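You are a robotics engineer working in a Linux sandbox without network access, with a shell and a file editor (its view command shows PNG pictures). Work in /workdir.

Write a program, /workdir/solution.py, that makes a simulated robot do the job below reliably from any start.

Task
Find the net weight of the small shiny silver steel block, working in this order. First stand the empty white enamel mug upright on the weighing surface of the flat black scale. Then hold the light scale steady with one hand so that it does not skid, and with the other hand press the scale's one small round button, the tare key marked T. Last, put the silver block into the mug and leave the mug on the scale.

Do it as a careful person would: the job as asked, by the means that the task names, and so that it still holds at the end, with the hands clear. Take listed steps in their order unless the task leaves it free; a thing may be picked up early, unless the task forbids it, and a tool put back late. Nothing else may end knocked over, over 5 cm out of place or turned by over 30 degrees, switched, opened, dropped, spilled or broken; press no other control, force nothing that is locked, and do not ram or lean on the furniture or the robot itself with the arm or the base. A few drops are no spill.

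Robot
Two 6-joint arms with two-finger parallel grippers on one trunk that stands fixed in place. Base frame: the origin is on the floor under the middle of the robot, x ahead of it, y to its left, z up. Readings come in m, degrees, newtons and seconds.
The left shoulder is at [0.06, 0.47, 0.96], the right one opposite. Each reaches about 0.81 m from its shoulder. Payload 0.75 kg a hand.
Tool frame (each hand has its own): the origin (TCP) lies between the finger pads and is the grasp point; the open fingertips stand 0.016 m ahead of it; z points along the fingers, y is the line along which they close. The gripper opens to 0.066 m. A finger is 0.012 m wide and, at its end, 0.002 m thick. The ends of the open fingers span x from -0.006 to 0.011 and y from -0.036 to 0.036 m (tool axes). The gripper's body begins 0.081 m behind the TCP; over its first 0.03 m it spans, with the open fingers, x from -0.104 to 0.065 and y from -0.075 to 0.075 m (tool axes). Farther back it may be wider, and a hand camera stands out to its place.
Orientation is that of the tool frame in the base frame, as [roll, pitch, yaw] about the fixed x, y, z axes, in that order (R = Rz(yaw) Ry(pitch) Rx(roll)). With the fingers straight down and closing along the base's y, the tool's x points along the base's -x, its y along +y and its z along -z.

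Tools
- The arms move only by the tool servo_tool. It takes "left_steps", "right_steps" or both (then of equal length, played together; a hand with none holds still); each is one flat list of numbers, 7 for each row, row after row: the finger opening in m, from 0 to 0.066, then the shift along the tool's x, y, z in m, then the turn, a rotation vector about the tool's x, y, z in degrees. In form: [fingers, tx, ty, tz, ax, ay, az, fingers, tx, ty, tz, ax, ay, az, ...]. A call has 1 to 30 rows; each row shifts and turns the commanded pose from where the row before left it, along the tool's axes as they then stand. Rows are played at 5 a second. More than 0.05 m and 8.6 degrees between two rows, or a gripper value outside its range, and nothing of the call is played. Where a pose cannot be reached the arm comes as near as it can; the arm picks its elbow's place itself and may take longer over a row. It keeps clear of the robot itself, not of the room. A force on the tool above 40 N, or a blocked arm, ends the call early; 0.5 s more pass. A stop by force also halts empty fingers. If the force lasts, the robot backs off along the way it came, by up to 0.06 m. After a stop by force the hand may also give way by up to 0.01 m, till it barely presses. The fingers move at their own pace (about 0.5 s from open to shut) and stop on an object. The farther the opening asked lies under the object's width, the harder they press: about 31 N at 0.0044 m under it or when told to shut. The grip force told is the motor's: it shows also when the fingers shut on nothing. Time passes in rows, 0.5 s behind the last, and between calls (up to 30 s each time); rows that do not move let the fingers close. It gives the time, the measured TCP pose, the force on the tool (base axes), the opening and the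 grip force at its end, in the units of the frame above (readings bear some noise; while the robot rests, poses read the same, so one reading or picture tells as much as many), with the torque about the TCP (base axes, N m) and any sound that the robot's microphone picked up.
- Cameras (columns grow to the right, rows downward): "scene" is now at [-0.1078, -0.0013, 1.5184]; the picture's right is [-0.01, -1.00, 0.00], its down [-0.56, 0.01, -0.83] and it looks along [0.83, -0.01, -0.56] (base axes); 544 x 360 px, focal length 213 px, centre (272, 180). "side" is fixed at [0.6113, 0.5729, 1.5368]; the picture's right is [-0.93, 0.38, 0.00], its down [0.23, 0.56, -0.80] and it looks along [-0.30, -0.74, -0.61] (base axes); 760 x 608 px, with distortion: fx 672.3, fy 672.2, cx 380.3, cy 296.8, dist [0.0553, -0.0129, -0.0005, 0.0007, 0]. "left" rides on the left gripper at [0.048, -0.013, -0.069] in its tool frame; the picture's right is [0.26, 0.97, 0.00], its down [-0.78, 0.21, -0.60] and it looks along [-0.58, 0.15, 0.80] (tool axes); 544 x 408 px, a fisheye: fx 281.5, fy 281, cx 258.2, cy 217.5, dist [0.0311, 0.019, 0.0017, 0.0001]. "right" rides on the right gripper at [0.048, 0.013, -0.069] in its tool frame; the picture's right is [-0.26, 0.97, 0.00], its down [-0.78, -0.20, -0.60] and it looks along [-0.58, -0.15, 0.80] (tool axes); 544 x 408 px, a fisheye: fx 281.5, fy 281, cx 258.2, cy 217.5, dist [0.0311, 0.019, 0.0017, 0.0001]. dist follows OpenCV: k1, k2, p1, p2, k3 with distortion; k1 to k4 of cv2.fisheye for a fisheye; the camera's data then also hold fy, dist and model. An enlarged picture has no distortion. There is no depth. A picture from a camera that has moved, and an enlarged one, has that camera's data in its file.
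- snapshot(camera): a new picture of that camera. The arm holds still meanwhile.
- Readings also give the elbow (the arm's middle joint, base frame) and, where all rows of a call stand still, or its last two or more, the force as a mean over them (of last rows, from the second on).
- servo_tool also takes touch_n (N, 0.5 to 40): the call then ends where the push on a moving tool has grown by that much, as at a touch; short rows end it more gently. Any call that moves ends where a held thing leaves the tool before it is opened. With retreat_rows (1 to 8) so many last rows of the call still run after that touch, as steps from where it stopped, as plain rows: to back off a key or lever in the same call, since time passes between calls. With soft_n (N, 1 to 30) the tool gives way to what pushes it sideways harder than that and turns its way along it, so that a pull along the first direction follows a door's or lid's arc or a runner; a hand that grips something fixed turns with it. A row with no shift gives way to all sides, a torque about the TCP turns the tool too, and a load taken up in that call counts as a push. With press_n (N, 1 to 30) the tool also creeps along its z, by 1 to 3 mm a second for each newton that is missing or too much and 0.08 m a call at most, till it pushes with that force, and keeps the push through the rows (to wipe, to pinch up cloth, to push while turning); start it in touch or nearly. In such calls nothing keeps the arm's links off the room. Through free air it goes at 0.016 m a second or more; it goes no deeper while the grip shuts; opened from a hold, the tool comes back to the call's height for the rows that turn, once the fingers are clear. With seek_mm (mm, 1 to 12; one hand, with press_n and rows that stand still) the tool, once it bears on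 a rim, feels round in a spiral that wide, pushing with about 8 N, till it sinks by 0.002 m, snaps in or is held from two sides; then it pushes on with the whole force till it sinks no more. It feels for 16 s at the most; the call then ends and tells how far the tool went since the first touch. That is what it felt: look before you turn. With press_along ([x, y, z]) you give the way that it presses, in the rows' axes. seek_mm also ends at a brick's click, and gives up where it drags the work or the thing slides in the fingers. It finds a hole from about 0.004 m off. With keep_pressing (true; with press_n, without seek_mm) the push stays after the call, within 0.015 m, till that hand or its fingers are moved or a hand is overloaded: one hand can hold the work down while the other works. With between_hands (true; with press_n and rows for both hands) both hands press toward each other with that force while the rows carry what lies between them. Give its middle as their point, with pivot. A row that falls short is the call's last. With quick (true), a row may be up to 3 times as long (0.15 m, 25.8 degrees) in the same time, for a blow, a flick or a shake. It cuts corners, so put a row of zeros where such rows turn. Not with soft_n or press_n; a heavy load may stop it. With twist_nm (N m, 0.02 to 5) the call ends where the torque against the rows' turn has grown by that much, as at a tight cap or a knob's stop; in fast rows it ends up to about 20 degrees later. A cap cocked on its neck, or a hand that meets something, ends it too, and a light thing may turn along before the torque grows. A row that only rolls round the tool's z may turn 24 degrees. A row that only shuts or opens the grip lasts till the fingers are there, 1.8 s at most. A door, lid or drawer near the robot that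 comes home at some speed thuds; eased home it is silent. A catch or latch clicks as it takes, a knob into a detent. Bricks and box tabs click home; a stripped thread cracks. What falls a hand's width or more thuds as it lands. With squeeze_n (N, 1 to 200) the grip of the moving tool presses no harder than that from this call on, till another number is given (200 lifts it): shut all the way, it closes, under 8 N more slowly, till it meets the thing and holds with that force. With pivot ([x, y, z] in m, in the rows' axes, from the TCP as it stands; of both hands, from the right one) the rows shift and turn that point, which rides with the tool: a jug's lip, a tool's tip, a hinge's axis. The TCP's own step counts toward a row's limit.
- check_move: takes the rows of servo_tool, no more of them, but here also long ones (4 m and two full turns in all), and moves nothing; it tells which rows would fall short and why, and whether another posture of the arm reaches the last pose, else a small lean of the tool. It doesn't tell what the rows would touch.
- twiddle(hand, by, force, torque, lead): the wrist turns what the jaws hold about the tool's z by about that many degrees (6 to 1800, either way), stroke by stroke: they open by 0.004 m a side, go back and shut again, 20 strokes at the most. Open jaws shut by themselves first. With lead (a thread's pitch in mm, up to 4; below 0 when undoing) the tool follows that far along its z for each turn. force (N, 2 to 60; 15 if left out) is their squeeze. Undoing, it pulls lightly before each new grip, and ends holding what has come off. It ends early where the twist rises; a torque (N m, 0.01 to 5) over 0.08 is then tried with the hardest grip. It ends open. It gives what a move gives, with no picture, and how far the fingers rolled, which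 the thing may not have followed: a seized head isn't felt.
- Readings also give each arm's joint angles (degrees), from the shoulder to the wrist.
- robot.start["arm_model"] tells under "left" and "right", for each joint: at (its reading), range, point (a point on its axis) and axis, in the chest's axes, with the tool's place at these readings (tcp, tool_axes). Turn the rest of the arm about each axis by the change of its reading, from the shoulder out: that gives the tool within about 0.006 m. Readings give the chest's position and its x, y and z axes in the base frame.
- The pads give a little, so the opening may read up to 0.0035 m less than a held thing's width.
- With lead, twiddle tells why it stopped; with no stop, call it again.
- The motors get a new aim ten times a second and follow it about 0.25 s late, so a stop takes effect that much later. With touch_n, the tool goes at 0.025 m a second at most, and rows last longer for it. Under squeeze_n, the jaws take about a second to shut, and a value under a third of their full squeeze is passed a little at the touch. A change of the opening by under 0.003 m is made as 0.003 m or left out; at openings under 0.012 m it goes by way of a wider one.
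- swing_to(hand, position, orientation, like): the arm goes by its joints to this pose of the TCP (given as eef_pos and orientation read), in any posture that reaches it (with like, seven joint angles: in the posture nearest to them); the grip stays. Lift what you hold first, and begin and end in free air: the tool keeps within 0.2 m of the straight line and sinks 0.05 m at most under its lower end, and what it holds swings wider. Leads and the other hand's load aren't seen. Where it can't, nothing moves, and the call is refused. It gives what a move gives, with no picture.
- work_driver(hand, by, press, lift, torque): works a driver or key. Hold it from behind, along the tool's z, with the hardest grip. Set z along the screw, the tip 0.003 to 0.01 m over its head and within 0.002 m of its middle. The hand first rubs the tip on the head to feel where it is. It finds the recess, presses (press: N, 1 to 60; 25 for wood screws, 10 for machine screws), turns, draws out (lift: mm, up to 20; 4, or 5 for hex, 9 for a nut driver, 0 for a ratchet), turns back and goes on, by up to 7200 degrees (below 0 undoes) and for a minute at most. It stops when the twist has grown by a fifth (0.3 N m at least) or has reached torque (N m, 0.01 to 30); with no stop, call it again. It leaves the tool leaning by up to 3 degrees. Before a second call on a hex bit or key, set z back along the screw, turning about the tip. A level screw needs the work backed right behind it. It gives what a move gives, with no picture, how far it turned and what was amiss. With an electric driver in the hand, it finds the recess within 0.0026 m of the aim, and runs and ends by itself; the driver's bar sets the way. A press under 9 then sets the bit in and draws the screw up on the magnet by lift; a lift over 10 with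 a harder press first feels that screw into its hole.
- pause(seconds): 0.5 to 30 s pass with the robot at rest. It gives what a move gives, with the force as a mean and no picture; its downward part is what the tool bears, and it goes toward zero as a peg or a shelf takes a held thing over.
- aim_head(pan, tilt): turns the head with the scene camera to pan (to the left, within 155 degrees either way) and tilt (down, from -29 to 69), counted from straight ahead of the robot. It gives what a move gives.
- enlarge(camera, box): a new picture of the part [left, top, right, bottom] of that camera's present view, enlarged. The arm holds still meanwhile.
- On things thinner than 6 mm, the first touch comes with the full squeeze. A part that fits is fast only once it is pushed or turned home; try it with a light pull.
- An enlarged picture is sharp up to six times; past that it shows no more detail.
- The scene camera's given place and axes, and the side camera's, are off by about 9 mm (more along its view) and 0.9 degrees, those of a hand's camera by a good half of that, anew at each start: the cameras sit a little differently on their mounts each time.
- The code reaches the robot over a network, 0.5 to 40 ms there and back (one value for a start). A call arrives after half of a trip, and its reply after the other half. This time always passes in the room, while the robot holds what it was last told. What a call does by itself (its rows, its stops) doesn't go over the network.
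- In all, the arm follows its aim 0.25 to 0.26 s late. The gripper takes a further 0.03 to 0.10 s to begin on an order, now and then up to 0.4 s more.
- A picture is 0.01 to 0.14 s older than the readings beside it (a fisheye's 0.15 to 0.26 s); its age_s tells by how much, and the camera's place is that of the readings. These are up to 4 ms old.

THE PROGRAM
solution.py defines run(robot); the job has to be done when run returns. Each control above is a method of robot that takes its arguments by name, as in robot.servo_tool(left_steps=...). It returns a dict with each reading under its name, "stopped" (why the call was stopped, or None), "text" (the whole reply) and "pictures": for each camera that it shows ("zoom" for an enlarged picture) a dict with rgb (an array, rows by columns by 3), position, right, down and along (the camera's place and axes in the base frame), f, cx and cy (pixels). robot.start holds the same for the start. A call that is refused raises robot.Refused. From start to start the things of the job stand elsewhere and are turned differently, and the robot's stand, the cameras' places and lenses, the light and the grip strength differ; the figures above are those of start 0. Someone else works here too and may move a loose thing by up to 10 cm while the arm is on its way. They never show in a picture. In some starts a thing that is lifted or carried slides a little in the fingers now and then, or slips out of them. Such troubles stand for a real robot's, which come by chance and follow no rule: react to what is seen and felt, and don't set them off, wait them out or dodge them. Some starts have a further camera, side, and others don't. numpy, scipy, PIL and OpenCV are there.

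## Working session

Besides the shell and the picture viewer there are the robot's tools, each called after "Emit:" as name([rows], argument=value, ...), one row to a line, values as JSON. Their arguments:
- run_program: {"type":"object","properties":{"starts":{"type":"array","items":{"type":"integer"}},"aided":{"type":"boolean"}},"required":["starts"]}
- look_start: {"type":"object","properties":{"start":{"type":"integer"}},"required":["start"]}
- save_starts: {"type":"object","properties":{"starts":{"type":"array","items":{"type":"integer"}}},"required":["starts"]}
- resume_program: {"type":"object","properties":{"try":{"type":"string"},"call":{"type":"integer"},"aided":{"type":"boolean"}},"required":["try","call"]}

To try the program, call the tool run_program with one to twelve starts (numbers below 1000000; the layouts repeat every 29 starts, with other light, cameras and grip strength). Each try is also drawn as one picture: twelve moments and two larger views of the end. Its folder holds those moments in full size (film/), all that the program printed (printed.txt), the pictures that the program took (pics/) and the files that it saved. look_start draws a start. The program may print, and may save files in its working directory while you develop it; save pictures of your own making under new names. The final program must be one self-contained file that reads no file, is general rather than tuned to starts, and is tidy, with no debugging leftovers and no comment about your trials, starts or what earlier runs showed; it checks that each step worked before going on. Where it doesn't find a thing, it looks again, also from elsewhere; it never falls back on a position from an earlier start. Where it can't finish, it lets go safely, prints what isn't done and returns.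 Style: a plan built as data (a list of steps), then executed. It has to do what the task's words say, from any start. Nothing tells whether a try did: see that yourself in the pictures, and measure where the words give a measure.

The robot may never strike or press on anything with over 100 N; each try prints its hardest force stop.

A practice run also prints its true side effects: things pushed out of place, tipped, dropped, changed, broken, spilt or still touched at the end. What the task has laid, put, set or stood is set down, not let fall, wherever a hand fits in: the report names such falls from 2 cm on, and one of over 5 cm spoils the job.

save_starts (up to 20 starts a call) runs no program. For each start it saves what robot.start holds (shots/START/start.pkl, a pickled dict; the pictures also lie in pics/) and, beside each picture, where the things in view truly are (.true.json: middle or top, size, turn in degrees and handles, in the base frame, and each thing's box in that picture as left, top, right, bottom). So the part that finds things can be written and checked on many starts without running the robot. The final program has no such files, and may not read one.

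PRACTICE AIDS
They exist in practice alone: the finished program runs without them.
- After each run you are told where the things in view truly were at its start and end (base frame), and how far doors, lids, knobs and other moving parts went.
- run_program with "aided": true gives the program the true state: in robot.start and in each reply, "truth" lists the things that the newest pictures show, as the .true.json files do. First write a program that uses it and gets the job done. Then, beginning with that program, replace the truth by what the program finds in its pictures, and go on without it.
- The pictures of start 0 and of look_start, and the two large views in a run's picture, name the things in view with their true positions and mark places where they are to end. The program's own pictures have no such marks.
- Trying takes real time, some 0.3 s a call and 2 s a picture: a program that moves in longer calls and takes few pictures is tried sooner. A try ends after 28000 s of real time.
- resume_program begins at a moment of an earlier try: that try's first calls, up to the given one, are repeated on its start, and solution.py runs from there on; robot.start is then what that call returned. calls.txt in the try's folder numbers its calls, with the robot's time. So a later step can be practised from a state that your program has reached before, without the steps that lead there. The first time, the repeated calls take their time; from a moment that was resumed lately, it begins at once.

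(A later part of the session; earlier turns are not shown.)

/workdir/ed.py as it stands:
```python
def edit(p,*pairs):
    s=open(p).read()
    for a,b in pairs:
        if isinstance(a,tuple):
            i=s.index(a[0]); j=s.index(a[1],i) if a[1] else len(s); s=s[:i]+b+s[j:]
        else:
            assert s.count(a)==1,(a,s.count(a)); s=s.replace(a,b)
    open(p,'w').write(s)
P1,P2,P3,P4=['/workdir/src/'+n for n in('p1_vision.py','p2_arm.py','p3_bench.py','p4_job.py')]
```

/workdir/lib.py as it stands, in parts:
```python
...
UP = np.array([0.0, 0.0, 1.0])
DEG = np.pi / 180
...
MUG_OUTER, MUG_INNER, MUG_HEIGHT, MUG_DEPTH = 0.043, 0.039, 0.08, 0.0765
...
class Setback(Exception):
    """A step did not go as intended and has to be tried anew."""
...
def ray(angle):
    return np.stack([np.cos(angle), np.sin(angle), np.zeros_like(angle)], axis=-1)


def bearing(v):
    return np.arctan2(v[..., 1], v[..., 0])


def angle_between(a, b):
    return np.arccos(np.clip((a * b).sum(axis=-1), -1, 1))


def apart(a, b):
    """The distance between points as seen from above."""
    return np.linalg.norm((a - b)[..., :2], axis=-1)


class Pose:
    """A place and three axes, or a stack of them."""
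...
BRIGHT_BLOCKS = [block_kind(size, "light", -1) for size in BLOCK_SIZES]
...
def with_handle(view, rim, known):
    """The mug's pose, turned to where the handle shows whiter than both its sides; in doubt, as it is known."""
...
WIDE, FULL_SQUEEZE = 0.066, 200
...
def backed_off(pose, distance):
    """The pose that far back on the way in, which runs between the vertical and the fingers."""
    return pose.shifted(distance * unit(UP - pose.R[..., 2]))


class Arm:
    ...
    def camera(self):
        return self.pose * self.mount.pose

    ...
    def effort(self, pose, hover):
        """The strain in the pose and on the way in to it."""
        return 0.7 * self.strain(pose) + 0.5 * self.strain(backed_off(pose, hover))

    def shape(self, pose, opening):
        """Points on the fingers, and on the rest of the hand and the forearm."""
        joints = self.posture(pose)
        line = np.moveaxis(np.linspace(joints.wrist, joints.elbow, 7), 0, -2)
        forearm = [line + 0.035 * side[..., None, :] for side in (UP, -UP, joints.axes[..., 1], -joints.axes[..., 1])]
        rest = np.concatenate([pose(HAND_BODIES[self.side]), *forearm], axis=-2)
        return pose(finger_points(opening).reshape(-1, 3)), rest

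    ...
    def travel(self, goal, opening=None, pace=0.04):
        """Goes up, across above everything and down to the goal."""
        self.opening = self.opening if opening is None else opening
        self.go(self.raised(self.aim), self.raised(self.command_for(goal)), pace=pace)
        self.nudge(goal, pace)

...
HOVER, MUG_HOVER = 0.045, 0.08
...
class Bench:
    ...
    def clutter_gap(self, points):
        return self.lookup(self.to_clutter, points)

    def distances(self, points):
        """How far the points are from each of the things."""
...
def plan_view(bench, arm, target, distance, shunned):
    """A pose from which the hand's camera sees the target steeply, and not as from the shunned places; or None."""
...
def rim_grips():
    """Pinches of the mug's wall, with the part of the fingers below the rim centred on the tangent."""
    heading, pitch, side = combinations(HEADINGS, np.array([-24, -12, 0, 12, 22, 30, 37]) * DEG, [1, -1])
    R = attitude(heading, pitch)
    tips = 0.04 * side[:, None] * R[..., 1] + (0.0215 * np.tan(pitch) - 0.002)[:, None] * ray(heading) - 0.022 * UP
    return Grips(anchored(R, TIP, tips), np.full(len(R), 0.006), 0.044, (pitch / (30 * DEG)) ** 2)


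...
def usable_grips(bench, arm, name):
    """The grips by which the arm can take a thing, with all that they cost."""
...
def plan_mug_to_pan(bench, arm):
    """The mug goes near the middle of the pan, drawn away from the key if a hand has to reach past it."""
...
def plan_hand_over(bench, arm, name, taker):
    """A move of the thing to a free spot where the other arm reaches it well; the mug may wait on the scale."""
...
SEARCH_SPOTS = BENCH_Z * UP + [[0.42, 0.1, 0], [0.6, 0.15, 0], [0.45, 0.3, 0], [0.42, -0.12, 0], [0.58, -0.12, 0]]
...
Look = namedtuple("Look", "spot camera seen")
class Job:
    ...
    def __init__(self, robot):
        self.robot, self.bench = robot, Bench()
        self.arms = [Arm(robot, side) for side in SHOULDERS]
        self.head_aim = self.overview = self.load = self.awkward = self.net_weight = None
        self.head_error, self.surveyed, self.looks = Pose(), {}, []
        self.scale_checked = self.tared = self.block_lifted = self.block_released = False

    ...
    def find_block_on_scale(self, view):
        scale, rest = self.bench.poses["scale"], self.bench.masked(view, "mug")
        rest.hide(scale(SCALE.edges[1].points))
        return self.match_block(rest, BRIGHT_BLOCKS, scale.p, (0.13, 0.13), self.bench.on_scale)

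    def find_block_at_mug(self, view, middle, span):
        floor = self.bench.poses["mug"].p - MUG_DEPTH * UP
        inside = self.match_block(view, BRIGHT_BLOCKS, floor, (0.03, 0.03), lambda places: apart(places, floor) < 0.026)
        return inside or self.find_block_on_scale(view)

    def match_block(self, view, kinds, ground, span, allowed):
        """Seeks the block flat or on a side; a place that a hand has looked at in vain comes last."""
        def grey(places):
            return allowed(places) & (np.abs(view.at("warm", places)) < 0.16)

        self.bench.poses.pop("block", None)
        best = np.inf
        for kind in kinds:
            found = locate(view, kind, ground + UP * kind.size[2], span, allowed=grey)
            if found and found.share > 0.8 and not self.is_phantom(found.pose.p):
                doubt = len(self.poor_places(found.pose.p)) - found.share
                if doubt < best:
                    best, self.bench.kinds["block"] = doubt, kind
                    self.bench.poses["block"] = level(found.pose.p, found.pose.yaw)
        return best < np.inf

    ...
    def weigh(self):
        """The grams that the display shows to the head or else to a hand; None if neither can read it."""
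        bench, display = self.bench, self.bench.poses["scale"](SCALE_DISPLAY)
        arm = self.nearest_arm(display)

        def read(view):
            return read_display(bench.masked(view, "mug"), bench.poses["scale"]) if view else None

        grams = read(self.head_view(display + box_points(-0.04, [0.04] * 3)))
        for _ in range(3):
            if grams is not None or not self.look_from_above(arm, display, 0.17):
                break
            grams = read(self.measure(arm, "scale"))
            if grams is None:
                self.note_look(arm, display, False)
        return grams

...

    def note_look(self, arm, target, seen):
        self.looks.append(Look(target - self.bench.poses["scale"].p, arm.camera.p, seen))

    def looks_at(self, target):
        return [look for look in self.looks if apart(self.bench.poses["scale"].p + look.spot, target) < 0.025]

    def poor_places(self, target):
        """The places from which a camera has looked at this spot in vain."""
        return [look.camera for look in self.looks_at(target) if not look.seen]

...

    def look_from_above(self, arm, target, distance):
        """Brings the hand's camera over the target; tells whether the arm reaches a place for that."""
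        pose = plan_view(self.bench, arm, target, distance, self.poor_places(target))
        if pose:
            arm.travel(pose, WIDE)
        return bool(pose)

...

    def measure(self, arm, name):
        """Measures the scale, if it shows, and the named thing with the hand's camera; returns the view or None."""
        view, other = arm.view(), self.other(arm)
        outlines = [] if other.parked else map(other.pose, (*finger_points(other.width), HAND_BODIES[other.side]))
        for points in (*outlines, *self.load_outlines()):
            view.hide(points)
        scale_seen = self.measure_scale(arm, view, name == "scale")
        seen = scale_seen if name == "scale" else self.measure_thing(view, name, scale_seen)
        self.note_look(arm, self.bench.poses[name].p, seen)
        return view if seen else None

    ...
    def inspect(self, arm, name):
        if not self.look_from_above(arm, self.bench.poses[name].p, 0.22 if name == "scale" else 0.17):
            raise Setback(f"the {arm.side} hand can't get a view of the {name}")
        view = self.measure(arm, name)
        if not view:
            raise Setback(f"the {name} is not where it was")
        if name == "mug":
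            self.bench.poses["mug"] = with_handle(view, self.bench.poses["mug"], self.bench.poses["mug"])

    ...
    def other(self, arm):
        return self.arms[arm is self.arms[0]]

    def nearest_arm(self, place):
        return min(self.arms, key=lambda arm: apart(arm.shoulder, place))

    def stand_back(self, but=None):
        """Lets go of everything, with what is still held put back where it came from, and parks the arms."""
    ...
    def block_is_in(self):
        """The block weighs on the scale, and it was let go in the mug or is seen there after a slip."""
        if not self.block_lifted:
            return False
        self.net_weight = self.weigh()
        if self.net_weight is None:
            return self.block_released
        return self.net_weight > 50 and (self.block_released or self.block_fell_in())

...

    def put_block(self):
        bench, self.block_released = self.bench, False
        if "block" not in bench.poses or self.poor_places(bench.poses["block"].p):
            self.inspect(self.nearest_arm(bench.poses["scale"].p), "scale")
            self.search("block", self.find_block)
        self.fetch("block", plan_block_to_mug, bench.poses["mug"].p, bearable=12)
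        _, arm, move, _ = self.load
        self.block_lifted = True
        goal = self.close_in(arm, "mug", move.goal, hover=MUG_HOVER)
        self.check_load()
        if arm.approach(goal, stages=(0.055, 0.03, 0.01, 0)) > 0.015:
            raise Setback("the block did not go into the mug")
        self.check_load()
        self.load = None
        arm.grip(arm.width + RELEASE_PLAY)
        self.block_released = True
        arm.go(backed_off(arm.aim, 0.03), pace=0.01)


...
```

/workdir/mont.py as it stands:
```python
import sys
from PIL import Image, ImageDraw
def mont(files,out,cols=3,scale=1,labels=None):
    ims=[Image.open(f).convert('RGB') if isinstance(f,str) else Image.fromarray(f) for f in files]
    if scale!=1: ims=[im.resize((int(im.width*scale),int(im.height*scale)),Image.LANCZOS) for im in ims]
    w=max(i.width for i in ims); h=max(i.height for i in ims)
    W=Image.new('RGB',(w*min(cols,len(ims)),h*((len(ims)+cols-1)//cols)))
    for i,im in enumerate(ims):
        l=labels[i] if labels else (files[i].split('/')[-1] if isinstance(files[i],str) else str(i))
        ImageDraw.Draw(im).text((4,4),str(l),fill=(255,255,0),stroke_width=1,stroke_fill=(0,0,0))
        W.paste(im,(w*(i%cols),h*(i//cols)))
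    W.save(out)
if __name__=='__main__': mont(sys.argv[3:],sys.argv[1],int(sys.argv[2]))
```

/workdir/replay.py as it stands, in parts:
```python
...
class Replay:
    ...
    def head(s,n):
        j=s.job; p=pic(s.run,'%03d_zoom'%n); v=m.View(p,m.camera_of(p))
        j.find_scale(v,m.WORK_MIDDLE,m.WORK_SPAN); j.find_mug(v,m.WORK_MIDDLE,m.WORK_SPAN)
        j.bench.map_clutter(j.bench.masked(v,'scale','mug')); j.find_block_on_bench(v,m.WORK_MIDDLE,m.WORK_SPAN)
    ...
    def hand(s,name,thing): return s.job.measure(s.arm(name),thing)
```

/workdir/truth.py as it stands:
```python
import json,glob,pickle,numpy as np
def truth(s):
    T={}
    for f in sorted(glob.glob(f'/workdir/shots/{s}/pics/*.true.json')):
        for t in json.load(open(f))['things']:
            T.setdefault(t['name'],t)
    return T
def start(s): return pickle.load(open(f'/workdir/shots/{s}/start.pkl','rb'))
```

```bash
cd /workdir && sed -n '/^248 /,/^292 /p' runs/049_start1059/notes.txt | grep -E "MEASURE|weigh|MATCH|locate block [01]" | cut -c1-90; python3 - <<'E'
from ed import *
edit(P4,
("self.head_error, self.surveyed, self.looks = Pose(), {}, []","self.head_error, self.surveyed, self.looks, self.unreadable_from = Pose(), {}, [], []"),
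(("    def find_block_at_mug(","    def match_block("),'''    def find_block_in_mug(self, view):
        floor = self.bench.poses["mug"].p - MUG_DEPTH * UP
        return self.match_block(view, BRIGHT_BLOCKS, floor, (0.03, 0.03), lambda places: apart(places, floor) < 0.026)

'''),
("self.look_from_above(arm, display, 0.17):","self.look_from_above(arm, display, 0.17, self.unreadable_from):"),
("                self.note_look(arm, display, False)\n","                self.unreadable_from.append(arm.camera.p)\n"),
(("    def note_look(","    def looks_at("),""),
(("    def look_from_above(","    def measure(self"),'''    def look_from_above(self, arm, target, distance, shunned=()):
        """Brings the hand's camera over the target; tells whether the arm reaches a place for that."""
        pose = plan_view(self.bench, arm, target, distance, shunned)
        if pose:
            arm.travel(pose, WIDE)
        return bool(pose)

    def views_over(self, spots):
        for spot in spots:
            arm = self.nearest_arm(spot)
            self.stand_back(but=arm)
            if self.look_from_above(arm, spot, 0.25):
                yield arm.view(), spot

    def search(self, name, find):
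        """Looks for a thing from above, spot by spot."""
        if not any(find(view, spot, (0.16, 0.16)) for view, spot in self.views_over(SEARCH_SPOTS)):
            raise Setback(f"the {name} was not found")

'''),
("""        self.note_look(arm, self.bench.poses[name].p, seen)
""","""        self.looks.append(Look(self.bench.poses[name].p - self.bench.poses["scale"].p, arm.camera.p, seen))
"""),
("""        if not self.look_from_above(arm, self.bench.poses[name].p, 0.22 if name == "scale" else 0.17):
""","""        place = self.bench.poses[name].p
        if not self.look_from_above(arm, place, 0.22 if name == "scale" else 0.17, self.poor_places(place)):
"""),
(("        if self.net_weight is None:\n            return self.block_released","    def put_block("),'''        return (self.net_weight is None or self.net_weight > 50) and (self.block_released or self.block_fell_in())

    def block_fell_in(self):
        """Seeks the block in the mug and on the scale around it, from other sides each time."""
        self.inspect(self.nearest_arm(self.bench.poses["mug"].p), "mug")
        around = 0.07 * ray(np.arange(0, 360, 90) * DEG + len(self.looks)) - MUG_HEIGHT * UP
        for view, _ in self.views_over(self.bench.poses["mug"].p + [0 * UP, *around]):
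            if self.find_block_in_mug(view):
                return True
            if self.find_block_on_scale(view):
                break
        return False

'''),
)
E
./mk dev drop3.py; awk 'length>120' lib.py; python3 -m pyflakes lib.py 2>/dev/null; grep -n "note_look" lib.py dev.py
```

```text
248 254.0      locate block 0.66 29/44 sd 2.8
250 254.0     MATCH dull 0.900 False
256 263.8   MEASURE l scale ok scale [ 2.   6.  -0.2] 0.7 mug [ 2.6  5.4 -0.4] -1.0
261 270.5   MEASURE l scale ok scale [1.4 5.4 0.5] 0.5 mug [1.9 4.8 0.2] -1.0
266 276.7   MEASURE l scale ok scale [ 2.4  8.3 -1.6] 0.9 mug [ 3.   7.7 -1.9] -1.0
266 276.7 READ weigh None scale [516. 184. 918.]
271 283.2   MEASURE l scale ok scale [-0.4  2.1 -0.8] 0.6 mug [ 0.2  1.6 -1.1] -1.0
278 287.2     MATCH dull 0.899 False
281 287.2     MATCH bright 0.917 False
288 293.3     MATCH dull 0.899 False
289 293.3      locate block 1.00 23/44 sd 1.2
291 293.3     MATCH bright 0.917 False
298 299.1     MATCH dull 0.899 False
299 299.1      locate block 0.70 30/44 sd 0.7
301 299.1     MATCH bright 0.917 False
312 311.6     MATCH dull 0.899 False
315 311.6     MATCH bright 0.917 False
322 319.2     MATCH dull 0.899 False
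323 319.2      locate block 0.83 20/44 sd 3.3
325 319.2     MATCH bright 0.917 True block [ -5.6 -67.8   0.1] -26.6
334 334.1   MEASURE l scale ok scale [-0.4  2.7 -1.1] 0.7 mug [ 0.1  2.1 -1.3] -1.0 block 
340 338.3   MEASURE l block FAILED scale [0.6 4.  0.9] 0.3 mug [1.1 3.5 0.6] -1.0 block [ 
348 344.9      locate block 0.82 36/44 sd 2.9
349 344.9      locate block 0.74 25/34 sd 1.5
350 344.9     MATCH dull 0.900 True block [ 157.9 -511.4  -17.6] -44.7
356 353.4   MEASURE l scale ok scale [0.  5.2 1.2] 0.9 mug [0.7 4.7 1. ] -1.0 block [ 153.
361 361.3   MEASURE l scale ok scale [ 7.9  9.6 -0.5] 0.8 mug [ 8.6  9.  -0.7] -1.0 block 
366 367.6   MEASURE l scale ok scale [2.8 0.8 0.6] 0.2 mug [3.4 0.3 0.3] -1.0 block [ 156.
366 367.6 READ weigh None scale [516. 184. 918.]
375 381.8   MEASURE r scale ok scale [ 1.6  0.1 -0.3] 0.5 mug [ 2.3 -0.4 -0.5] -1.0 block 
381 390.8   MEASURE r block FAILED scale [ 1.6  0.1 -0.3] 0.5 mug [ 2.3 -0.4 -0.5] -1.0 bl
389 398.4      locate block 0.70 31/44 sd 2.8
390 398.4      locate block 0.79 27/34 sd 1.4
391 398.4     MATCH dull 0.900 False
397 407.8   MEASURE l scale ok scale [1.  4.2 0.6] 1.0 mug [1.6 3.6 0.4] -1.0
403 418.4   MEASURE l scale ok scale [0.5 6.8 0.5] 0.7 mug [1.2 6.2 0.3] -1.0
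408 426.4   MEASURE l scale ok scale [ 3.4 -2.   3. ] -0.2 mug [ 4.1 -2.6  2.7] -1.0
408 426.4 READ weigh None scale [516. 184. 918.]
413 434.9   MEASURE l scale ok scale [-0.4  2.7 -1. ] 0.5 mug [ 0.3  2.1 -1.3] -1.0
420 439.0     MATCH dull 0.899 False
423 439.0     MATCH bright 0.917 False
430 445.2     MATCH dull 0.899 False
431 445.2      locate block 1.00 25/44 sd 1.2
433 445.2     MATCH bright 0.917 False
440 451.2     MATCH dull 0.899 False
443 451.2     MATCH bright 0.917 False
454 463.6     MATCH dull 0.899 False
457 463.6     MATCH bright 0.917 False
464 471.0     MATCH dull 0.899 False
465 471.0      locate block 0.84 21/44 sd 3.2
467 471.0     MATCH bright 0.917 True block [ -5.1 -67.1   0. ] -27.7
476 485.7   MEASURE l scale ok scale [-0.5  2.7 -1.1] 0.6 mug [ 0.1  2.1 -1.3] -1.0 block 
482 492.3   MEASURE l block FAILED scale [0.1 6.7 0.6] 1.0 mug [0.8 6.1 0.3] -1.0 block [ 
490 498.4      locate block 0.68 30/44 sd 2.8
491 498.4      locate block 0.68 23/34 sd 1.6
492 498.4     MATCH dull 0.900 False
498 505.6   MEASURE l scale ok scale [ 5.6 10.5 -0.4] 0.7 mug [ 6.1 10.  -0.6] -1.0
503 511.0   MEASURE l scale ok scale [ 0.6  6.  -0.7] 0.8 mug [ 1.1  5.4 -0.9] -1.0
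508 516.9   MEASURE l scale ok scale [ 2.4  5.2 -0.8] 0.8 mug [ 2.9  4.6 -1.1] -1.0
508 516.9 READ weigh None scale [516. 184. 918.]
513 525.5   MEASURE l scale ok scale [-0.5  2.5 -0.8] 0.6 mug [ 0.   1.9 -1. ] -1.0
520 529.4     MATCH dull 0.899 False
523 529.4     MATCH bright 0.917 False
530 535.5     MATCH dull 0.899 False
531 535.5      locate block 1.00 25/44 sd 1.1
533 535.5     MATCH bright 0.917 False
540 541.4     MATCH dull 0.899 False
541 541.4      locate block 0.71 29/44 sd 0.7
543 541.4     MATCH bright 0.917 False
554 553.5     MATCH dull 0.899 False
557 553.5     MATCH bright 0.917 False
564 561.0     MATCH dull 0.899 False
565 561.0      locate block 0.83 20/44 sd 3.3
567 561.0     MATCH bright 0.917 True block [ -5.1 -67.3   0.1] -27.0
576 575.9   MEASURE l scale ok scale [-0.5  2.3 -0.8] 0.6 mug [ 0.1  1.8 -1. ] -1.0 block 
582 584.0   MEASURE l block FAILED scale [-0.5  2.3 -0.8] 0.6 mug [ 0.1  1.8 -1. ] -1.0 bl
590 590.2      locate block 0.68 30/44 sd 2.8
591 590.2      locate block 0.76 26/34 sd 1.4
592 590.2     MATCH dull 0.900 False
598 598.5   MEASURE l scale ok scale [0.4 4.9 1.4] 0.8 mug [1.1 4.4 1.1] -1.0
604 609.0   MEASURE l scale ok scale [3.3 0.1 2.3] -0.1 mug [ 4.  -0.5  2.1] -1.0
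609 615.5   MEASURE l scale ok scale [ 8.7  8.9 -0.4] 0.6 mug [ 9.4  8.4 -0.6] -1.0
609 615.5 READ weigh None scale [516. 184. 918.]
614 623.2   MEASURE l scale ok scale [-0.3  2.2 -1. ] 0.6 mug [ 0.3  1.7 -1.2] -1.0
621 627.3     MATCH dull 0.899 False
624 627.3     MATCH bright 0.917 False
631 633.4     MATCH dull 0.899 False
632 633.4      locate block 1.00 25/44 sd 1.1
634 633.4     MATCH bright 0.917 False
641 639.2     MATCH dull 0.899 False
642 639.2      locate block 0.67 28/44 sd 0.7
644 639.2     MATCH bright 0.917 False
655 651.5     MATCH dull 0.899 False
658 651.5     MATCH bright 0.917 False
665 658.9     MATCH dull 0.899 False
666 658.9      locate block 0.79 22/44 sd 3.0
668 658.9     MATCH bright 0.917 False
676 665.5      locate block 0.82 36/44 sd 2.9
678 665.5     MATCH dull 0.900 True block [ 157.7 -511.   -17.6] -44.4
684 673.2   MEASURE l scale ok scale [1.  6.2 0.4] 0.3 mug [1.6 5.6 0.1] -1.0 block [ 154.
690 685.0   MEASURE l scale ok scale [1.5 4.  1.1] 0.5 mug [2.2 3.5 0.9] -1.0 block [ 155.
696 695.0   MEASURE l scale ok scale [ 0.8  5.6 -0.2] 0.5 mug [ 1.4  5.1 -0.5] -1.0 block 
696 695.0 READ weigh None scale [516. 184. 918.]
701 701.0   MEASURE l scale ok scale [-0.5  2.4 -0.9] 0.6 mug [ 0.2  1.9 -1.2] -1.0 block 
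708 704.9     MATCH dull 0.899 False
711 704.9     MATCH bright 0.917 False
718 711.1     MATCH dull 0.899 False
719 711.1      locate block 1.00 24/44 sd 1.1
721 711.1     MATCH bright 0.917 False
728 716.8     MATCH dull 0.899 False
729 716.8      locate block 0.67 28/44 sd 0.7
731 716.8     MATCH bright 0.917 False
742 729.0     MATCH dull 0.899 False
745 729.0     MATCH bright 0.917 False
752 736.4     MATCH dull 0.899 False
753 736.4      locate block 0.85 23/44 sd 3.0
755 736.4     MATCH bright 0.917 True block [ 12.  -93.1   0. ] -30.0
764 750.2   MEASURE l scale ok scale [-0.4  2.6 -1. ] 0.6 mug [ 0.2  2.  -1.2] -1.0 block 
770 754.7   MEASURE l block FAILED scale [1.  4.1 0.2] 0.3 mug [ 1.6  3.6 -0. ] -1.0 block
778 762.1      locate block 0.82 36/44 sd 2.9
779 762.1      locate block 0.68 23/34 sd 1.5
780 762.1     MATCH dull 0.900 True block [ 157.7 -511.3  -17.7] -45.5
786 769.8   MEASURE l scale ok scale [ 3.6 -2.   2.3] -0.1 mug [ 4.3 -2.5  2. ] -1.0 block
791 776.4   MEASURE l scale ok scale [ 5.4  9.9 -0.5] 0.5 mug [ 6.1  9.4 -0.8] -1.0 block 
796 782.1   MEASURE l scale ok scale [ 1.1  6.  -0.2] 0.5 mug [ 1.8  5.5 -0.5] -1.0 block 
796 782.1 READ weigh None scale [516. 184. 918.]
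801 790.1   MEASURE l scale ok scale [-0.4  2.3 -1.1] 0.6 mug [ 0.3  1.8 -1.3] -1.0 block 
808 794.0     MATCH dull 0.899 False
811 794.0     MATCH bright 0.917 False
818 800.0     MATCH dull 0.899 False
819 800.0      locate block 1.00 24/44 sd 1.1
821 800.0     MATCH bright 0.917 False
828 805.8     MATCH dull 0.899 False
829 805.8      locate block 0.68 28/44 sd 0.7
831 805.8     MATCH bright 0.917 False
842 818.1     MATCH dull 0.899 False
845 818.1     MATCH bright 0.917 False
852 825.6     MATCH dull 0.899 False
853 825.6      locate block 0.75 24/44 sd 3.0
855 825.6     MATCH bright 0.917 False
863 832.1      locate block 0.82 36/44 sd 2.9
865 832.1      locate block 0.77 20/26 sd 1.5
865 832.1     MATCH dull 0.900 True block [ 157.8 -511.2  -17.6] -45.0
871 840.1   MEASURE l scale ok scale [ 2.   3.1 -0.1] 0.6 mug [ 2.6  2.6 -0.4] -1.0 block 
876 845.3   MEASURE l scale ok scale [1.5 4.4 0.8] 0.5 mug [2.  3.9 0.5] -1.0 block [ 155.
881 853.3   MEASURE l scale ok scale [10.   9.  -1.2] 0.5 mug [10.6  8.5 -1.5] -1.0 block 
881 853.3 READ weigh None scale [516. 184. 918.]
886 861.0   MEASURE l scale ok scale [-0.4  2.  -0.7] 0.5 mug [ 0.2  1.5 -1. ] -1.0 block 
893 865.2     MATCH dull 0.899 False
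896 865.2     MATCH bright 0.917 False
903 871.3     MATCH dull 0.899 False
904 871.3      locate block 1.00 25/44 sd 1.1
906 871.3     MATCH bright 0.917 False
913 877.1     MATCH dull 0.899 False
914 877.1      locate block 0.69 29/44 sd 0.7
916 877.1     MATCH bright 0.917 False
927 889.5     MATCH dull 0.899 False
930 889.5     MATCH bright 0.917 False
937 896.9     MATCH dull 0.899 False
938 896.9      locate block 0.81 21/44 sd 3.0
940 896.9     MATCH bright 0.917 True block [ 12.3 -92.7   0.2] -29.5
949 910.9   MEASURE l scale ok scale [-0.6  2.5 -1.1] 0.6 mug [ 0.   2.  -1.3] -1.0 block 
955 918.0   MEASURE l block FAILED scale [0.8 6.3 0.4] 0.7 mug [1.4 5.8 0.1] -1.0 block [ 
963 924.2      locate block 0.80 35/44 sd 2.9
964 924.2      locate block 0.68 23/34 sd 1.5
965 924.2     MATCH dull 0.900 False
971 932.3   MEASURE l scale ok scale [0.4 5.4 0.8] 0.7 mug [1.1 4.8 0.6] -1.0
977 942.8   MEASURE l scale ok scale [1.9 2.6 2.3] 0.5 mug [2.6 2.  2.1] -1.0
982 951.8   MEASURE l scale ok scale [ 3.5  8.8 -0.3] -0.1 mug [ 4.2  8.2 -0.6] -1.0
982 951.8 READ weigh None scale [516. 184. 918.]
987 958.1   MEASURE l scale ok scale [-0.6  2.1 -1.2] 0.5 mug [ 0.1  1.5 -1.4] -1.0
994 962.2     MATCH dull 0.899 False
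997 962.2     MATCH bright 0.917 False
1004 968.3     MATCH dull 0.899 False
1005 968.3      locate block 1.00 25/44 sd 1.1
1007 968.3     MATCH bright 0.917 False
1014 974.0     MATCH dull 0.899 False
1015 974.0      locate block 0.72 31/44 sd 0.7
1017 974.0     MATCH bright 0.917 False
1028 986.4     MATCH dull 0.899 False
1031 986.4     MATCH bright 0.917 False
1038 993.8     MATCH dull 0.899 False
1039 993.8      locate block 0.84 21/44 sd 3.2
1041 993.8     MATCH bright 0.917 False
1049 1000.4      locate block 0.70 31/44 sd 3.0
1051 1000.4     MATCH dull 0.900 False
1057 1007.7   MEASURE l scale ok scale [ 3.7 -2.   2.2] -0.1 mug [ 4.3 -2.6  2. ] -1.0
1062 1013.7   MEASURE l scale ok scale [ 1.1  6.4 -1.2] 0.8 mug [ 1.7  5.8 -1.5] -1.0
1067 1020.6   MEASURE l scale ok scale [0.2 4.9 1.5] 0.7 mug [0.9 4.3 1.2] -1.0
1067 1020.6 READ weigh None scale [516. 184. 918.]
1072 1025.2   MEASURE l scale ok scale [-0.5  2.3 -1.1] 0.6 mug [ 0.1  1.8 -1.4] -1.0
1079 1029.2     MATCH dull 0.899 False
1082 1029.2     MATCH bright 0.917 False
1089 1035.6     MATCH dull 0.899 False
1090 1035.6      locate block 1.00 25/44 sd 1.2
1092 1035.6     MATCH bright 0.917 False
1099 1041.4     MATCH dull 0.899 False
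1100 1041.4      locate block 0.67 28/44 sd 0.7
1102 1041.4     MATCH bright 0.917 False
1113 1053.6     MATCH dull 0.899 False
1116 1053.6     MATCH bright 0.917 False
1123 1061.1     MATCH dull 0.899 False
1124 1061.1      locate block 0.69 22/44 sd 3.0
1126 1061.1     MATCH bright 0.917 False
1134 1067.5      locate block 0.70 31/44 sd 2.8
1135 1067.5      locate block 0.71 24/34 sd 1.4
1136 1067.5     MATCH dull 0.900 False
1142 1076.9   MEASURE l scale ok scale [1.4 3.8 0.5] 0.8 mug [2.1 3.3 0.3] -1.0
1147 1082.9   MEASURE l scale ok scale [ 3.5 -0.1  2.4] -0.0 mug [ 4.2 -0.6  2.2] -1.0
1152 1090.1   MEASURE l scale ok scale [5.3 9.1 0.6] 0.9 mug [6.  8.6 0.4] -1.0
1152 1090.1 READ weigh None scale [516. 184. 918.]
1657 lib.py
```

Emit:
run_program(starts=[1059,1050,1053,1054], aided=true)

```text
start 1059: the program ran to its end; ended at 362 s after 247 calls; force stops 0; side effects: none; picture: runs/050_start1059/film.png
truly, at the start (base frame, m): enamel mug middle [0.51, -0.097, 0.94], turned 64.0 degrees; parts scale pan top [0.531, 0.194, 0.918], turned -56.0 degrees; parts scale middle [0.516, 0.184, 0.909], turned -56.0 degrees; parts scale tare button middle [0.476, 0.09, 0.919], slid to -0.0 (shut 0.0, open 0.002); steel spacer block middle [0.474, 0.013, 0.907], turned 140.0 degrees; tinned lug on a board middle [0.5, -0.37, 0.911], turned -90.0 degrees; dial gauge plunger middle [0.65, -0.29, 1.054], slid to -0.0 (shut 0.0, open 0.03)
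truly, at the end (base frame, m): enamel mug middle [0.542, 0.196, 0.958], turned 27.0 degrees; parts scale pan top [0.531, 0.194, 0.918], turned -56.0 degrees; parts scale middle [0.516, 0.184, 0.909], turned -56.0 degrees; parts scale tare button middle [0.476, 0.09, 0.919], slid to -0.0 (shut 0.0, open 0.002); steel spacer block middle [0.541, 0.185, 0.929], turned -123.0 degrees; powder coated bracket middle [0.44, 0.55, 0.917], turned 100.0 degrees; wire splice with sleeve middle [0.5, -0.55, 0.907], turned 100.0 degrees; tinned lug on a board middle [0.5, -0.37, 0.911], turned -90.0 degrees; gummed carburetor middle [0.52, 0.65, 0.926], turned 105.0 degrees; solder spool middle [0.6, -0.403, 0.914], turned -90.0 degrees
truly, parts that move: parts scale tare button slides from 0 (shut) to 2 (open) mm: -0 at the start, -0 to 1.4 on the way, -0 at the end; dial gauge plunger slides from 0 (shut) to 30 (open) mm: -0 at the start, -0 to -0 on the way, -0 at the end; paint shaker switch turns from 0 (shut) to 50 (open) degrees: -0 at the start, -0 to -0 on the way, -0 at the end; screwdriver drawer slides from 0 (shut) to 328 (open) mm: 0 at the start, 0 to 0 on the way, 0 at the end; soldering station dial turns from 0 (shut) to 200 (open) degrees: 0 at the start, 0 to 0 on the way, 0 at the end; tape drawer slides from 0 (shut) to 328 (open) mm: 0 at the start, 0 to 0 on the way, 0 at the end; ultrasonic cleaner switch turns from 0 (shut) to 50 (open) degrees: -0 at the start, -0 to -0 on the way, -0 at the end; paint shaker cradle turns from -40 (shut) to 40 (open) degrees: -40 at the start, -40 to -40 on the way, -40 at the end
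Trying to put the block into the mug: dev drop
Trying to put the block into the mug: dev drop
Trying to put the block into the mug: dev drop
Done; the display shows a net weight of 140 g.

start 1050: the program ran to its end; ended at 328 s after 224 calls; force stops 0; side effects: none; picture: runs/050_start1050/film.png
truly, at the start (base frame, m): enamel mug middle [0.42, 0.021, 0.94], turned 148.0 degrees; parts scale pan top [0.534, 0.258, 0.918], turned -2.0 degrees; parts scale middle [0.533, 0.24, 0.909], turned -2.0 degrees; hydraulic shop press middle [-2.18, -0.37, 0.765], turned 90.0 degrees; parts scale tare button middle [0.586, 0.152, 0.919], slid to -0.0 (shut 0.0, open 0.002); steel spacer block middle [0.303, 0.291, 0.907], turned 59.0 degrees; wire splice with sleeve middle [0.4, -0.45, 0.907], turned 100.0 degrees; tapper spindle middle [0.46, -0.71, 1.06], slid to 0.0 (shut 0.0, open 0.012); tinned lug on a board middle [0.4, -0.27, 0.911], turned -90.0 degrees; tapper crank middle [0.46, -0.769, 1.151], turned to 0.0 degrees (shut 0.0, open 4320.0); solder spool middle [0.5, -0.303, 0.914], turned -90.0 degrees; dial gauge plunger middle [0.55, -0.19, 1.054], slid to -0.0 (shut 0.0, open 0.03); marker drawer middle [0.476, -0.548, 0.765], slid to 0.0 (shut 0.0, open 0.328); dial gauge stand middle [0.563, -0.19, 0.995], turned -90.0 degrees; finishing rag middle [0.533, 0.464, 0.902], its own corners [[0.613, 0.428, 0.901], [0.609, 0.428, 0.903], [0.46, 0.431, 0.901], [0.457, 0.434, 0.901]], 55% lying open; paint shaker switch middle [0.654, 0.21, 0.929], turned to -0.0 degrees (shut 0.0, open 50.0)
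truly, at the end (base frame, m): enamel mug middle [0.516, 0.281, 0.958], turned 155.0 degrees; parts scale pan top [0.534, 0.258, 0.918], turned -2.0 degrees; parts scale middle [0.533, 0.24, 0.909], turned -2.0 degrees; hydraulic shop press middle [-2.18, -0.37, 0.765], turned 90.0 degrees; parts scale tare button middle [0.586, 0.152, 0.919], slid to -0.0 (shut 0.0, open 0.002); steel spacer block middle [0.533, 0.277, 0.929], turned -22.0 degrees; wire splice with sleeve middle [0.4, -0.45, 0.907], turned 100.0 degrees; powder coated bracket middle [0.34, 0.65, 0.917], turned 100.0 degrees; tapper spindle middle [0.46, -0.71, 1.06], slid to 0.0 (shut 0.0, open 0.012); tinned lug on a board middle [0.4, -0.27, 0.911], turned -90.0 degrees; tapper crank middle [0.46, -0.769, 1.151], turned to 0.0 degrees (shut 0.0, open 4320.0); finishing rag middle [0.533, 0.464, 0.902], its own corners [[0.613, 0.428, 0.901], [0.609, 0.428, 0.903], [0.46, 0.431, 0.901], [0.457, 0.434, 0.901]], 55% lying open; solder spool middle [0.5, -0.303, 0.914], turned -90.0 degrees; gummed carburetor middle [0.42, 0.75, 0.926], turned 105.0 degrees; dial gauge plunger middle [0.55, -0.19, 1.054], slid to -0.0 (shut 0.0, open 0.03)
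truly, parts that move: parts scale tare button slides from 0 (shut) to 2 (open) mm: -0 at the start, -0 to 1.5 on the way, -0 at the end; tapper spindle slides from 0 (shut) to 12 (open) mm: 0 at the start, 0 to 0 on the way, 0 at the end; tapper crank turns from 0 (shut) to 4320 (open) degrees: 0 at the start, 0 to 0 on the way, 0 at the end; dial gauge plunger slides from 0 (shut) to 30 (open) mm: -0 at the start, -0 to -0 on the way, -0 at the end; marker drawer slides from 0 (shut) to 328 (open) mm: 0 at the start, 0 to 0 on the way, 0 at the end; paint shaker switch turns from 0 (shut) to 50 (open) degrees: -0 at the start, -0 to -0 on the way, -0 at the end; paint shaker cradle turns from -40 (shut) to 40 (open) degrees: -40 at the start, -40 to -40 on the way, -40 at the end; tape drawer slides from 0 (shut) to 328 (open) mm: 0 at the start, 0 to 0 on the way, 0 at the end
Trying to put the block into the mug: dev drop
Trying to put the block into the mug: dev drop
Trying to put the block into the mug: dev drop
Done; the display shows a net weight of 140 g.

start 1053: the program ran to its end; ended at 626 s after 440 calls; force stops 0; side effects: none; picture: runs/050_start1053/film.png
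truly, at the start (base frame, m): enamel mug middle [0.505, -0.089, 0.94], turned 74.0 degrees; parts scale pan top [0.575, 0.107, 0.918], turned 97.0 degrees; parts scale middle [0.593, 0.109, 0.909], turned 97.0 degrees; hydraulic shop press middle [-2.08, -0.47, 0.765], turned 90.0 degrees; parts scale tare button middle [0.672, 0.174, 0.919], slid to -0.0 (shut 0.0, open 0.002); steel spacer block middle [0.425, 0.223, 0.907], turned -9.0 degrees; wire splice with sleeve middle [0.5, -0.55, 0.907], turned 100.0 degrees; tinned lug on a board middle [0.5, -0.37, 0.911], turned -90.0 degrees; solder spool middle [0.6, -0.403, 0.914], turned -90.0 degrees; dial gauge plunger middle [0.65, -0.29, 1.054], slid to -0.0 (shut 0.0, open 0.03); tapper spindle middle [0.56, -0.81, 1.06], slid to 0.0 (shut 0.0, open 0.012)
truly, at the end (base frame, m): enamel mug middle [0.632, 0.105, 0.958], turned 90.0 degrees; parts scale pan top [0.577, 0.11, 0.918], turned 96.0 degrees; parts scale middle [0.595, 0.112, 0.909], turned 96.0 degrees; hydraulic shop press middle [-2.08, -0.47, 0.765], turned 90.0 degrees; parts scale tare button middle [0.674, 0.176, 0.919], slid to -0.0 (shut 0.0, open 0.002); steel spacer block middle [0.39, 0.115, 0.907], turned -168.0 degrees; powder coated bracket middle [0.44, 0.55, 0.917], turned 100.0 degrees; wire splice with sleeve middle [0.5, -0.55, 0.907], turned 100.0 degrees; tinned lug on a board middle [0.5, -0.37, 0.911], turned -90.0 degrees; gummed carburetor middle [0.52, 0.65, 0.926], turned 105.0 degrees; solder spool middle [0.6, -0.403, 0.914], turned -90.0 degrees
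truly, parts that move: parts scale tare button slides from 0 (shut) to 2 (open) mm: -0 at the start, -0 to 1.8 on the way, -0 at the end; dial gauge plunger slides from 0 (shut) to 30 (open) mm: -0 at the start, -0 to -0 on the way, -0 at the end; tapper spindle slides from 0 (shut) to 12 (open) mm: 0 at the start, 0 to 0 on the way, 0 at the end; paint shaker switch turns from 0 (shut) to 50 (open) degrees: -0 at the start, -0 to -0 on the way, -0 at the end; screwdriver drawer slides from 0 (shut) to 328 (open) mm: -0 at the start, -0 to -0 on the way, -0 at the end; soldering station dial turns from 0 (shut) to 200 (open) degrees: 0 at the start, 0 to 0 on the way, 0 at the end; tape drawer slides from 0 (shut) to 328 (open) mm: 0 at the start, 0 to 0 on the way, 0 at the end; paint shaker cradle turns from -40 (shut) to 40 (open) degrees: -40 at the start, -40 to -40 on the way, -40 at the end
Trying to hold the scale and press its tare key: the mug has been moved
Trying to put the block into the mug: dev drop
Trying to put the block into the mug: dev drop
Trying to put the block into the mug: dev drop
Trying to stand the mug on the scale: the mug can't be brought to its place
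Trying to stand the mug on the scale: the mug can't be brought to its place
Trying to stand the mug on the scale: the mug can't be brought to its place
Trying to stand the mug on the scale: the mug can't be brought to its place
Trying to stand the mug on the scale: the mug can't be brought to its place
Trying to stand the mug on the scale: the mug can't be brought to its place
Trying to stand the mug on the scale: the mug can't be brought to its place
Not done: stand the mug on the scale; hold the scale and press its tare key; put the block into the mug

start 1054: the program ran to its end; ended at 424 s after 286 calls; force stops 0; side effects: none; picture: runs/050_start1054/film.png
truly, at the start (base frame, m): enamel mug middle [0.429, -0.018, 0.94], turned -54.0 degrees; parts scale pan top [0.524, 0.265, 0.918], turned -105.0 degrees; parts scale middle [0.507, 0.27, 0.909], turned -105.0 degrees; hydraulic shop press middle [-2.18, -0.37, 0.765], turned 90.0 degrees; parts scale tare button middle [0.41, 0.239, 0.919], slid to -0.0 (shut 0.0, open 0.002); steel spacer block middle [0.327, 0.115, 0.907], turned 71.0 degrees; wire splice with sleeve middle [0.4, -0.45, 0.907], turned 100.0 degrees; tapper spindle middle [0.46, -0.71, 1.06], slid to 0.0 (shut 0.0, open 0.012); tinned lug on a board middle [0.4, -0.27, 0.911], turned -90.0 degrees; solder spool middle [0.5, -0.303, 0.914], turned -90.0 degrees; dial gauge plunger middle [0.55, -0.19, 1.054], slid to -0.0 (shut 0.0, open 0.03); finishing rag middle [0.533, 0.464, 0.902], its own corners [[0.613, 0.428, 0.901], [0.609, 0.428, 0.903], [0.46, 0.431, 0.901], [0.457, 0.434, 0.901]], 55% lying open; powder coated bracket middle [0.34, 0.65, 0.917], turned 100.0 degrees; marker drawer middle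 [0.476, -0.548, 0.765], slid to 0.0 (shut 0.0, open 0.328); dial gauge stand middle [0.563, -0.19, 0.995], turned -90.0 degrees; paint shaker switch middle [0.654, 0.21, 0.929], turned to -0.0 degrees (shut 0.0, open 50.0)
truly, at the end (base frame, m): enamel mug middle [0.53, 0.239, 0.958], turned 41.0 degrees; parts scale pan top [0.518, 0.238, 0.918], turned -105.0 degrees; parts scale middle [0.501, 0.243, 0.909], turned -105.0 degrees; hydraulic shop press middle [-2.18, -0.37, 0.765], turned 90.0 degrees; parts scale tare button middle [0.403, 0.211, 0.919], slid to -0.0 (shut 0.0, open 0.002); steel spacer block middle [0.524, 0.229, 0.929], turned 39.0 degrees; wire splice with sleeve middle [0.4, -0.45, 0.907], turned 100.0 degrees; powder coated bracket middle [0.34, 0.65, 0.917], turned 100.0 degrees; tapper spindle middle [0.46, -0.71, 1.06], slid to 0.0 (shut 0.0, open 0.012); tinned lug on a board middle [0.4, -0.27, 0.911], turned -90.0 degrees; finishing rag middle [0.533, 0.464, 0.902], its own corners [[0.613, 0.428, 0.901], [0.609, 0.428, 0.903], [0.46, 0.431, 0.901], [0.457, 0.434, 0.901]], 55% lying open; gummed carburetor middle [0.42, 0.75, 0.926], turned 105.0 degrees; solder spool middle [0.5, -0.303, 0.914], turned -90.0 degrees; dial gauge plunger middle [0.55, -0.19, 1.054], slid to -0.0 (shut 0.0, open 0.03)
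truly, parts that move: parts scale tare button slides from 0 (shut) to 2 (open) mm: -0 at the start, -0 to 0.8 on the way, -0 at the end; tapper spindle slides from 0 (shut) to 12 (open) mm: 0 at the start, 0 to 0 on the way, 0 at the end; dial gauge plunger slides from 0 (shut) to 30 (open) mm: -0 at the start, -0 to -0 on the way, -0 at the end; marker drawer slides from 0 (shut) to 328 (open) mm: 0 at the start, 0 to 0 on the way, 0 at the end; paint shaker switch turns from 0 (shut) to 50 (open) degrees: -0 at the start, -0 to -0 on the way, -0 at the end; paint shaker cradle turns from -40 (shut) to 40 (open) degrees: -40 at the start, -40 to -40 on the way, -40 at the end; tape drawer slides from 0 (shut) to 328 (open) mm: 0 at the start, 0 to 0 on the way, 0 at the end; ultrasonic cleaner switch turns from 0 (shut) to 50 (open) degrees: -0 at the start, -0 to -0 on the way, -0 at the end
Trying to put the block into the mug: dev drop
Trying to put the block into the mug: the left arm was stopped: stopped in row 4 (left hand): the held thing left the tool; the commanded pose is now the measured one
Trying to put the block into the mug: the left arm was stopped: stopped in row 5 (left hand): the held thing left the tool; the commanded pose is now the measured one
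Trying to put the block into the mug: dev drop
Trying to put the block into the mug: dev drop
Done; the display shows a net weight of 140 g.
```

```bash
cd /workdir && awk '/DROP/{c++} c>=3' runs/050_start1053/notes.txt | grep -E "DROP|SETBACK|SURVEY|MEASURE|plan" | cut -c1-170 | head -16; grep DROP runs/050_start1053/notes.txt | cut -c1-150; ls runs/050_start1053/pics | grep png | tail -12 | tr '\n' ' '
```

```text
545 523.4 DROP row 23/24 [ 549.9  135.1 1065.5] ([0.39, 0.115, 0.907], 180) mug [0.632, 0.105, 0.958] 0
545 523.4 SETBACK dev drop
555 529.5 SURVEY scale [ 9.3 -7.4  0. ] 0.1 mug [16.8 -5.3 -0.5] -6.0 block [ 7.4 -5.5  1.2] -1.8 end 18.9
560 536.8   MEASURE l scale ok scale [ 1.   0.4 -3.1] 0.3 mug [ 8.5  2.5 -3.6] -6.0 block [-0.9  2.3 -1.9] -1.8
566 541.1   MEASURE l mug ok scale [ 1.   0.4 -3.1] 0.3 mug [ 2.3  0.1 -4.5] -6.0 block [-0.9  2.3 -1.9] -1.8
566 541.1 SETBACK the mug can't be brought to its place
573 543.2 SURVEY scale [ 9.1 -7.5  0. ] 0.1 mug [16.5 -5.7 -0.5] -6.0 block [ 7.4 -5.5  1.2] -1.7 end 19.1
578 550.8   MEASURE l scale ok scale [ 0.9  0.4 -3.3] 0.3 mug [ 8.3  2.1 -3.7] -6.0 block [-0.8  2.3 -2.1] -1.7
584 555.2   MEASURE l mug ok scale [ 0.9  0.4 -3.3] 0.3 mug [ 2.1  0.  -5.2] -6.0 block [-0.8  2.3 -2.1] -1.7
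584 555.2 SETBACK the mug can't be brought to its place
591 557.2 SURVEY scale [ 9.4 -7.5  0. ] 0.1 mug [17.1 -5.5 -0.4] -6.0 block [ 8.1 -5.4  1.3] -1.9 end 19.3
596 564.7   MEASURE l scale ok scale [ 0.9  0.  -3.2] 0.2 mug [ 8.5  2.  -3.7] -6.0 block [-0.5  2.1 -2. ] -1.9
602 569.0   MEASURE l mug ok scale [ 0.9  0.  -3.2] 0.2 mug [ 2.   0.2 -4.8] -6.0 block [-0.5  2.1 -2. ] -1.9
602 569.0 SETBACK the mug can't be brought to its place
609 570.9 SURVEY scale [ 9.1 -7.5  0. ] 0.1 mug [16.4 -5.7 -0.5] -6.0 block [ 8.1 -5.4  1.3] -1.8 end 19.6
614 578.3   MEASURE l scale ok scale [ 0.5  0.4 -3.4] 0.2 mug [ 7.7  2.2 -3.9] -6.0 block [-0.6  2.5 -2.1] -1.8
294 306.1 DROP row 21/29 [ 520.7  140.7 1066.1] ([0.525, 0.141, 1.052], 57) mug [0.564, 0.108, 0.958] 0
419 415.5 DROP row 7/9 [ 518.2  117.7 1066.9] ([0.462, 0.142, 0.917], 154) mug [0.594, 0.128, 0.958] 0
545 523.4 DROP row 23/24 [ 549.9  135.1 1065.5] ([0.39, 0.115, 0.907], 180) mug [0.632, 0.105, 0.958] 0
448_left.png 453_left.png 455_zoom.png 459_left.png 463_left.png 465_zoom.png 469_left.png 473_left.png 475_zoom.png 480_left.png 484_left.png 486_zoom.png 
```

```bash
cd /workdir && ls runs/050_start1053/pics | grep png | tail -22 | tr '\n' ' '; cat > t34.py <<'E'
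from replay import *
from lib import *
import lib
r=Replay('runs/050_start1053'); j=r.job; r.head(int(sys.argv[1])); r.hand(sys.argv[2],'scale'); v=r.hand(sys.argv[3],'mug'); b=j.bench
b.poses['mug']=with_handle(v,b.poses['mug'],b.poses['mug'])
print({n:(P.p*1e3,P.yaw/DEG) for n,P in b.poses.items()})
for arm in j.arms:
    g=rim_grips(); P=b.poses['mug']*g.poses; e=arm.effort(P,HOVER); ok=np.isfinite(e)
    print(arm.side,'reachable',ok.sum(),'usable',len(usable_grips(b,arm,'mug').cost), np.sort(usable_grips(b,arm,'mug').cost)[:5], plan_mug_to_pan(b,arm).cost, plan_hand_over(b,arm,'mug',j.other(arm)).cost)
    if ok.any():
        Q=P[ok]; stages=(Q,backed_off(Q,HOVER)); f,rest=map(np.hstack,zip(*(arm.shape(s,.044) for s in stages)))
        for i in np.argsort(e[ok])[:12]:
            print('  e %.1f'%e[ok][i],'head %d pitch %d'%(bearing(-Q.R[i][:,0])/DEG,angle_between(Q.R[i][:,2],-UP)/DEG),{n:int(d.min()*1e3) for n,d in b.distances(f[i]).items()},{n:int(d.min()*1e3) for n,d in b.distances(rest[i]).items()},int(b.clutter_gap(f[i]).min()*1e3),int(b.clutter_gap(rest[i]).min()*1e3))
E
python3 t34.py 475 480_left 484_left; python3 mont.py /tmp/a.png 2 runs/050_start1053/pics/475_zoom.png runs/050_start1053/pics/484_left.png
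```

```text
413_zoom.png 417_left.png 421_left.png 423_zoom.png 427_left.png 432_left.png 434_zoom.png 438_left.png 442_left.png 444_zoom.png 448_left.png 453_left.png 455_zoom.png 459_left.png 463_left.png 465_zoom.png 469_left.png 473_left.png 475_zoom.png 480_left.png 484_left.png 486_zoom.png {'scale': (array([594.9, 113.9, 914.5]), np.float64(96.43416881405923)), 'mug': (array([633.1,  91.1, 992.7]), np.float64(87.0)), 'block': (array([388.4, 118.9, 912.3]), np.float64(10.095830394355582))}
left reachable 0 usable 0 [] inf inf
right reachable 0 usable 0 [] inf inf
```

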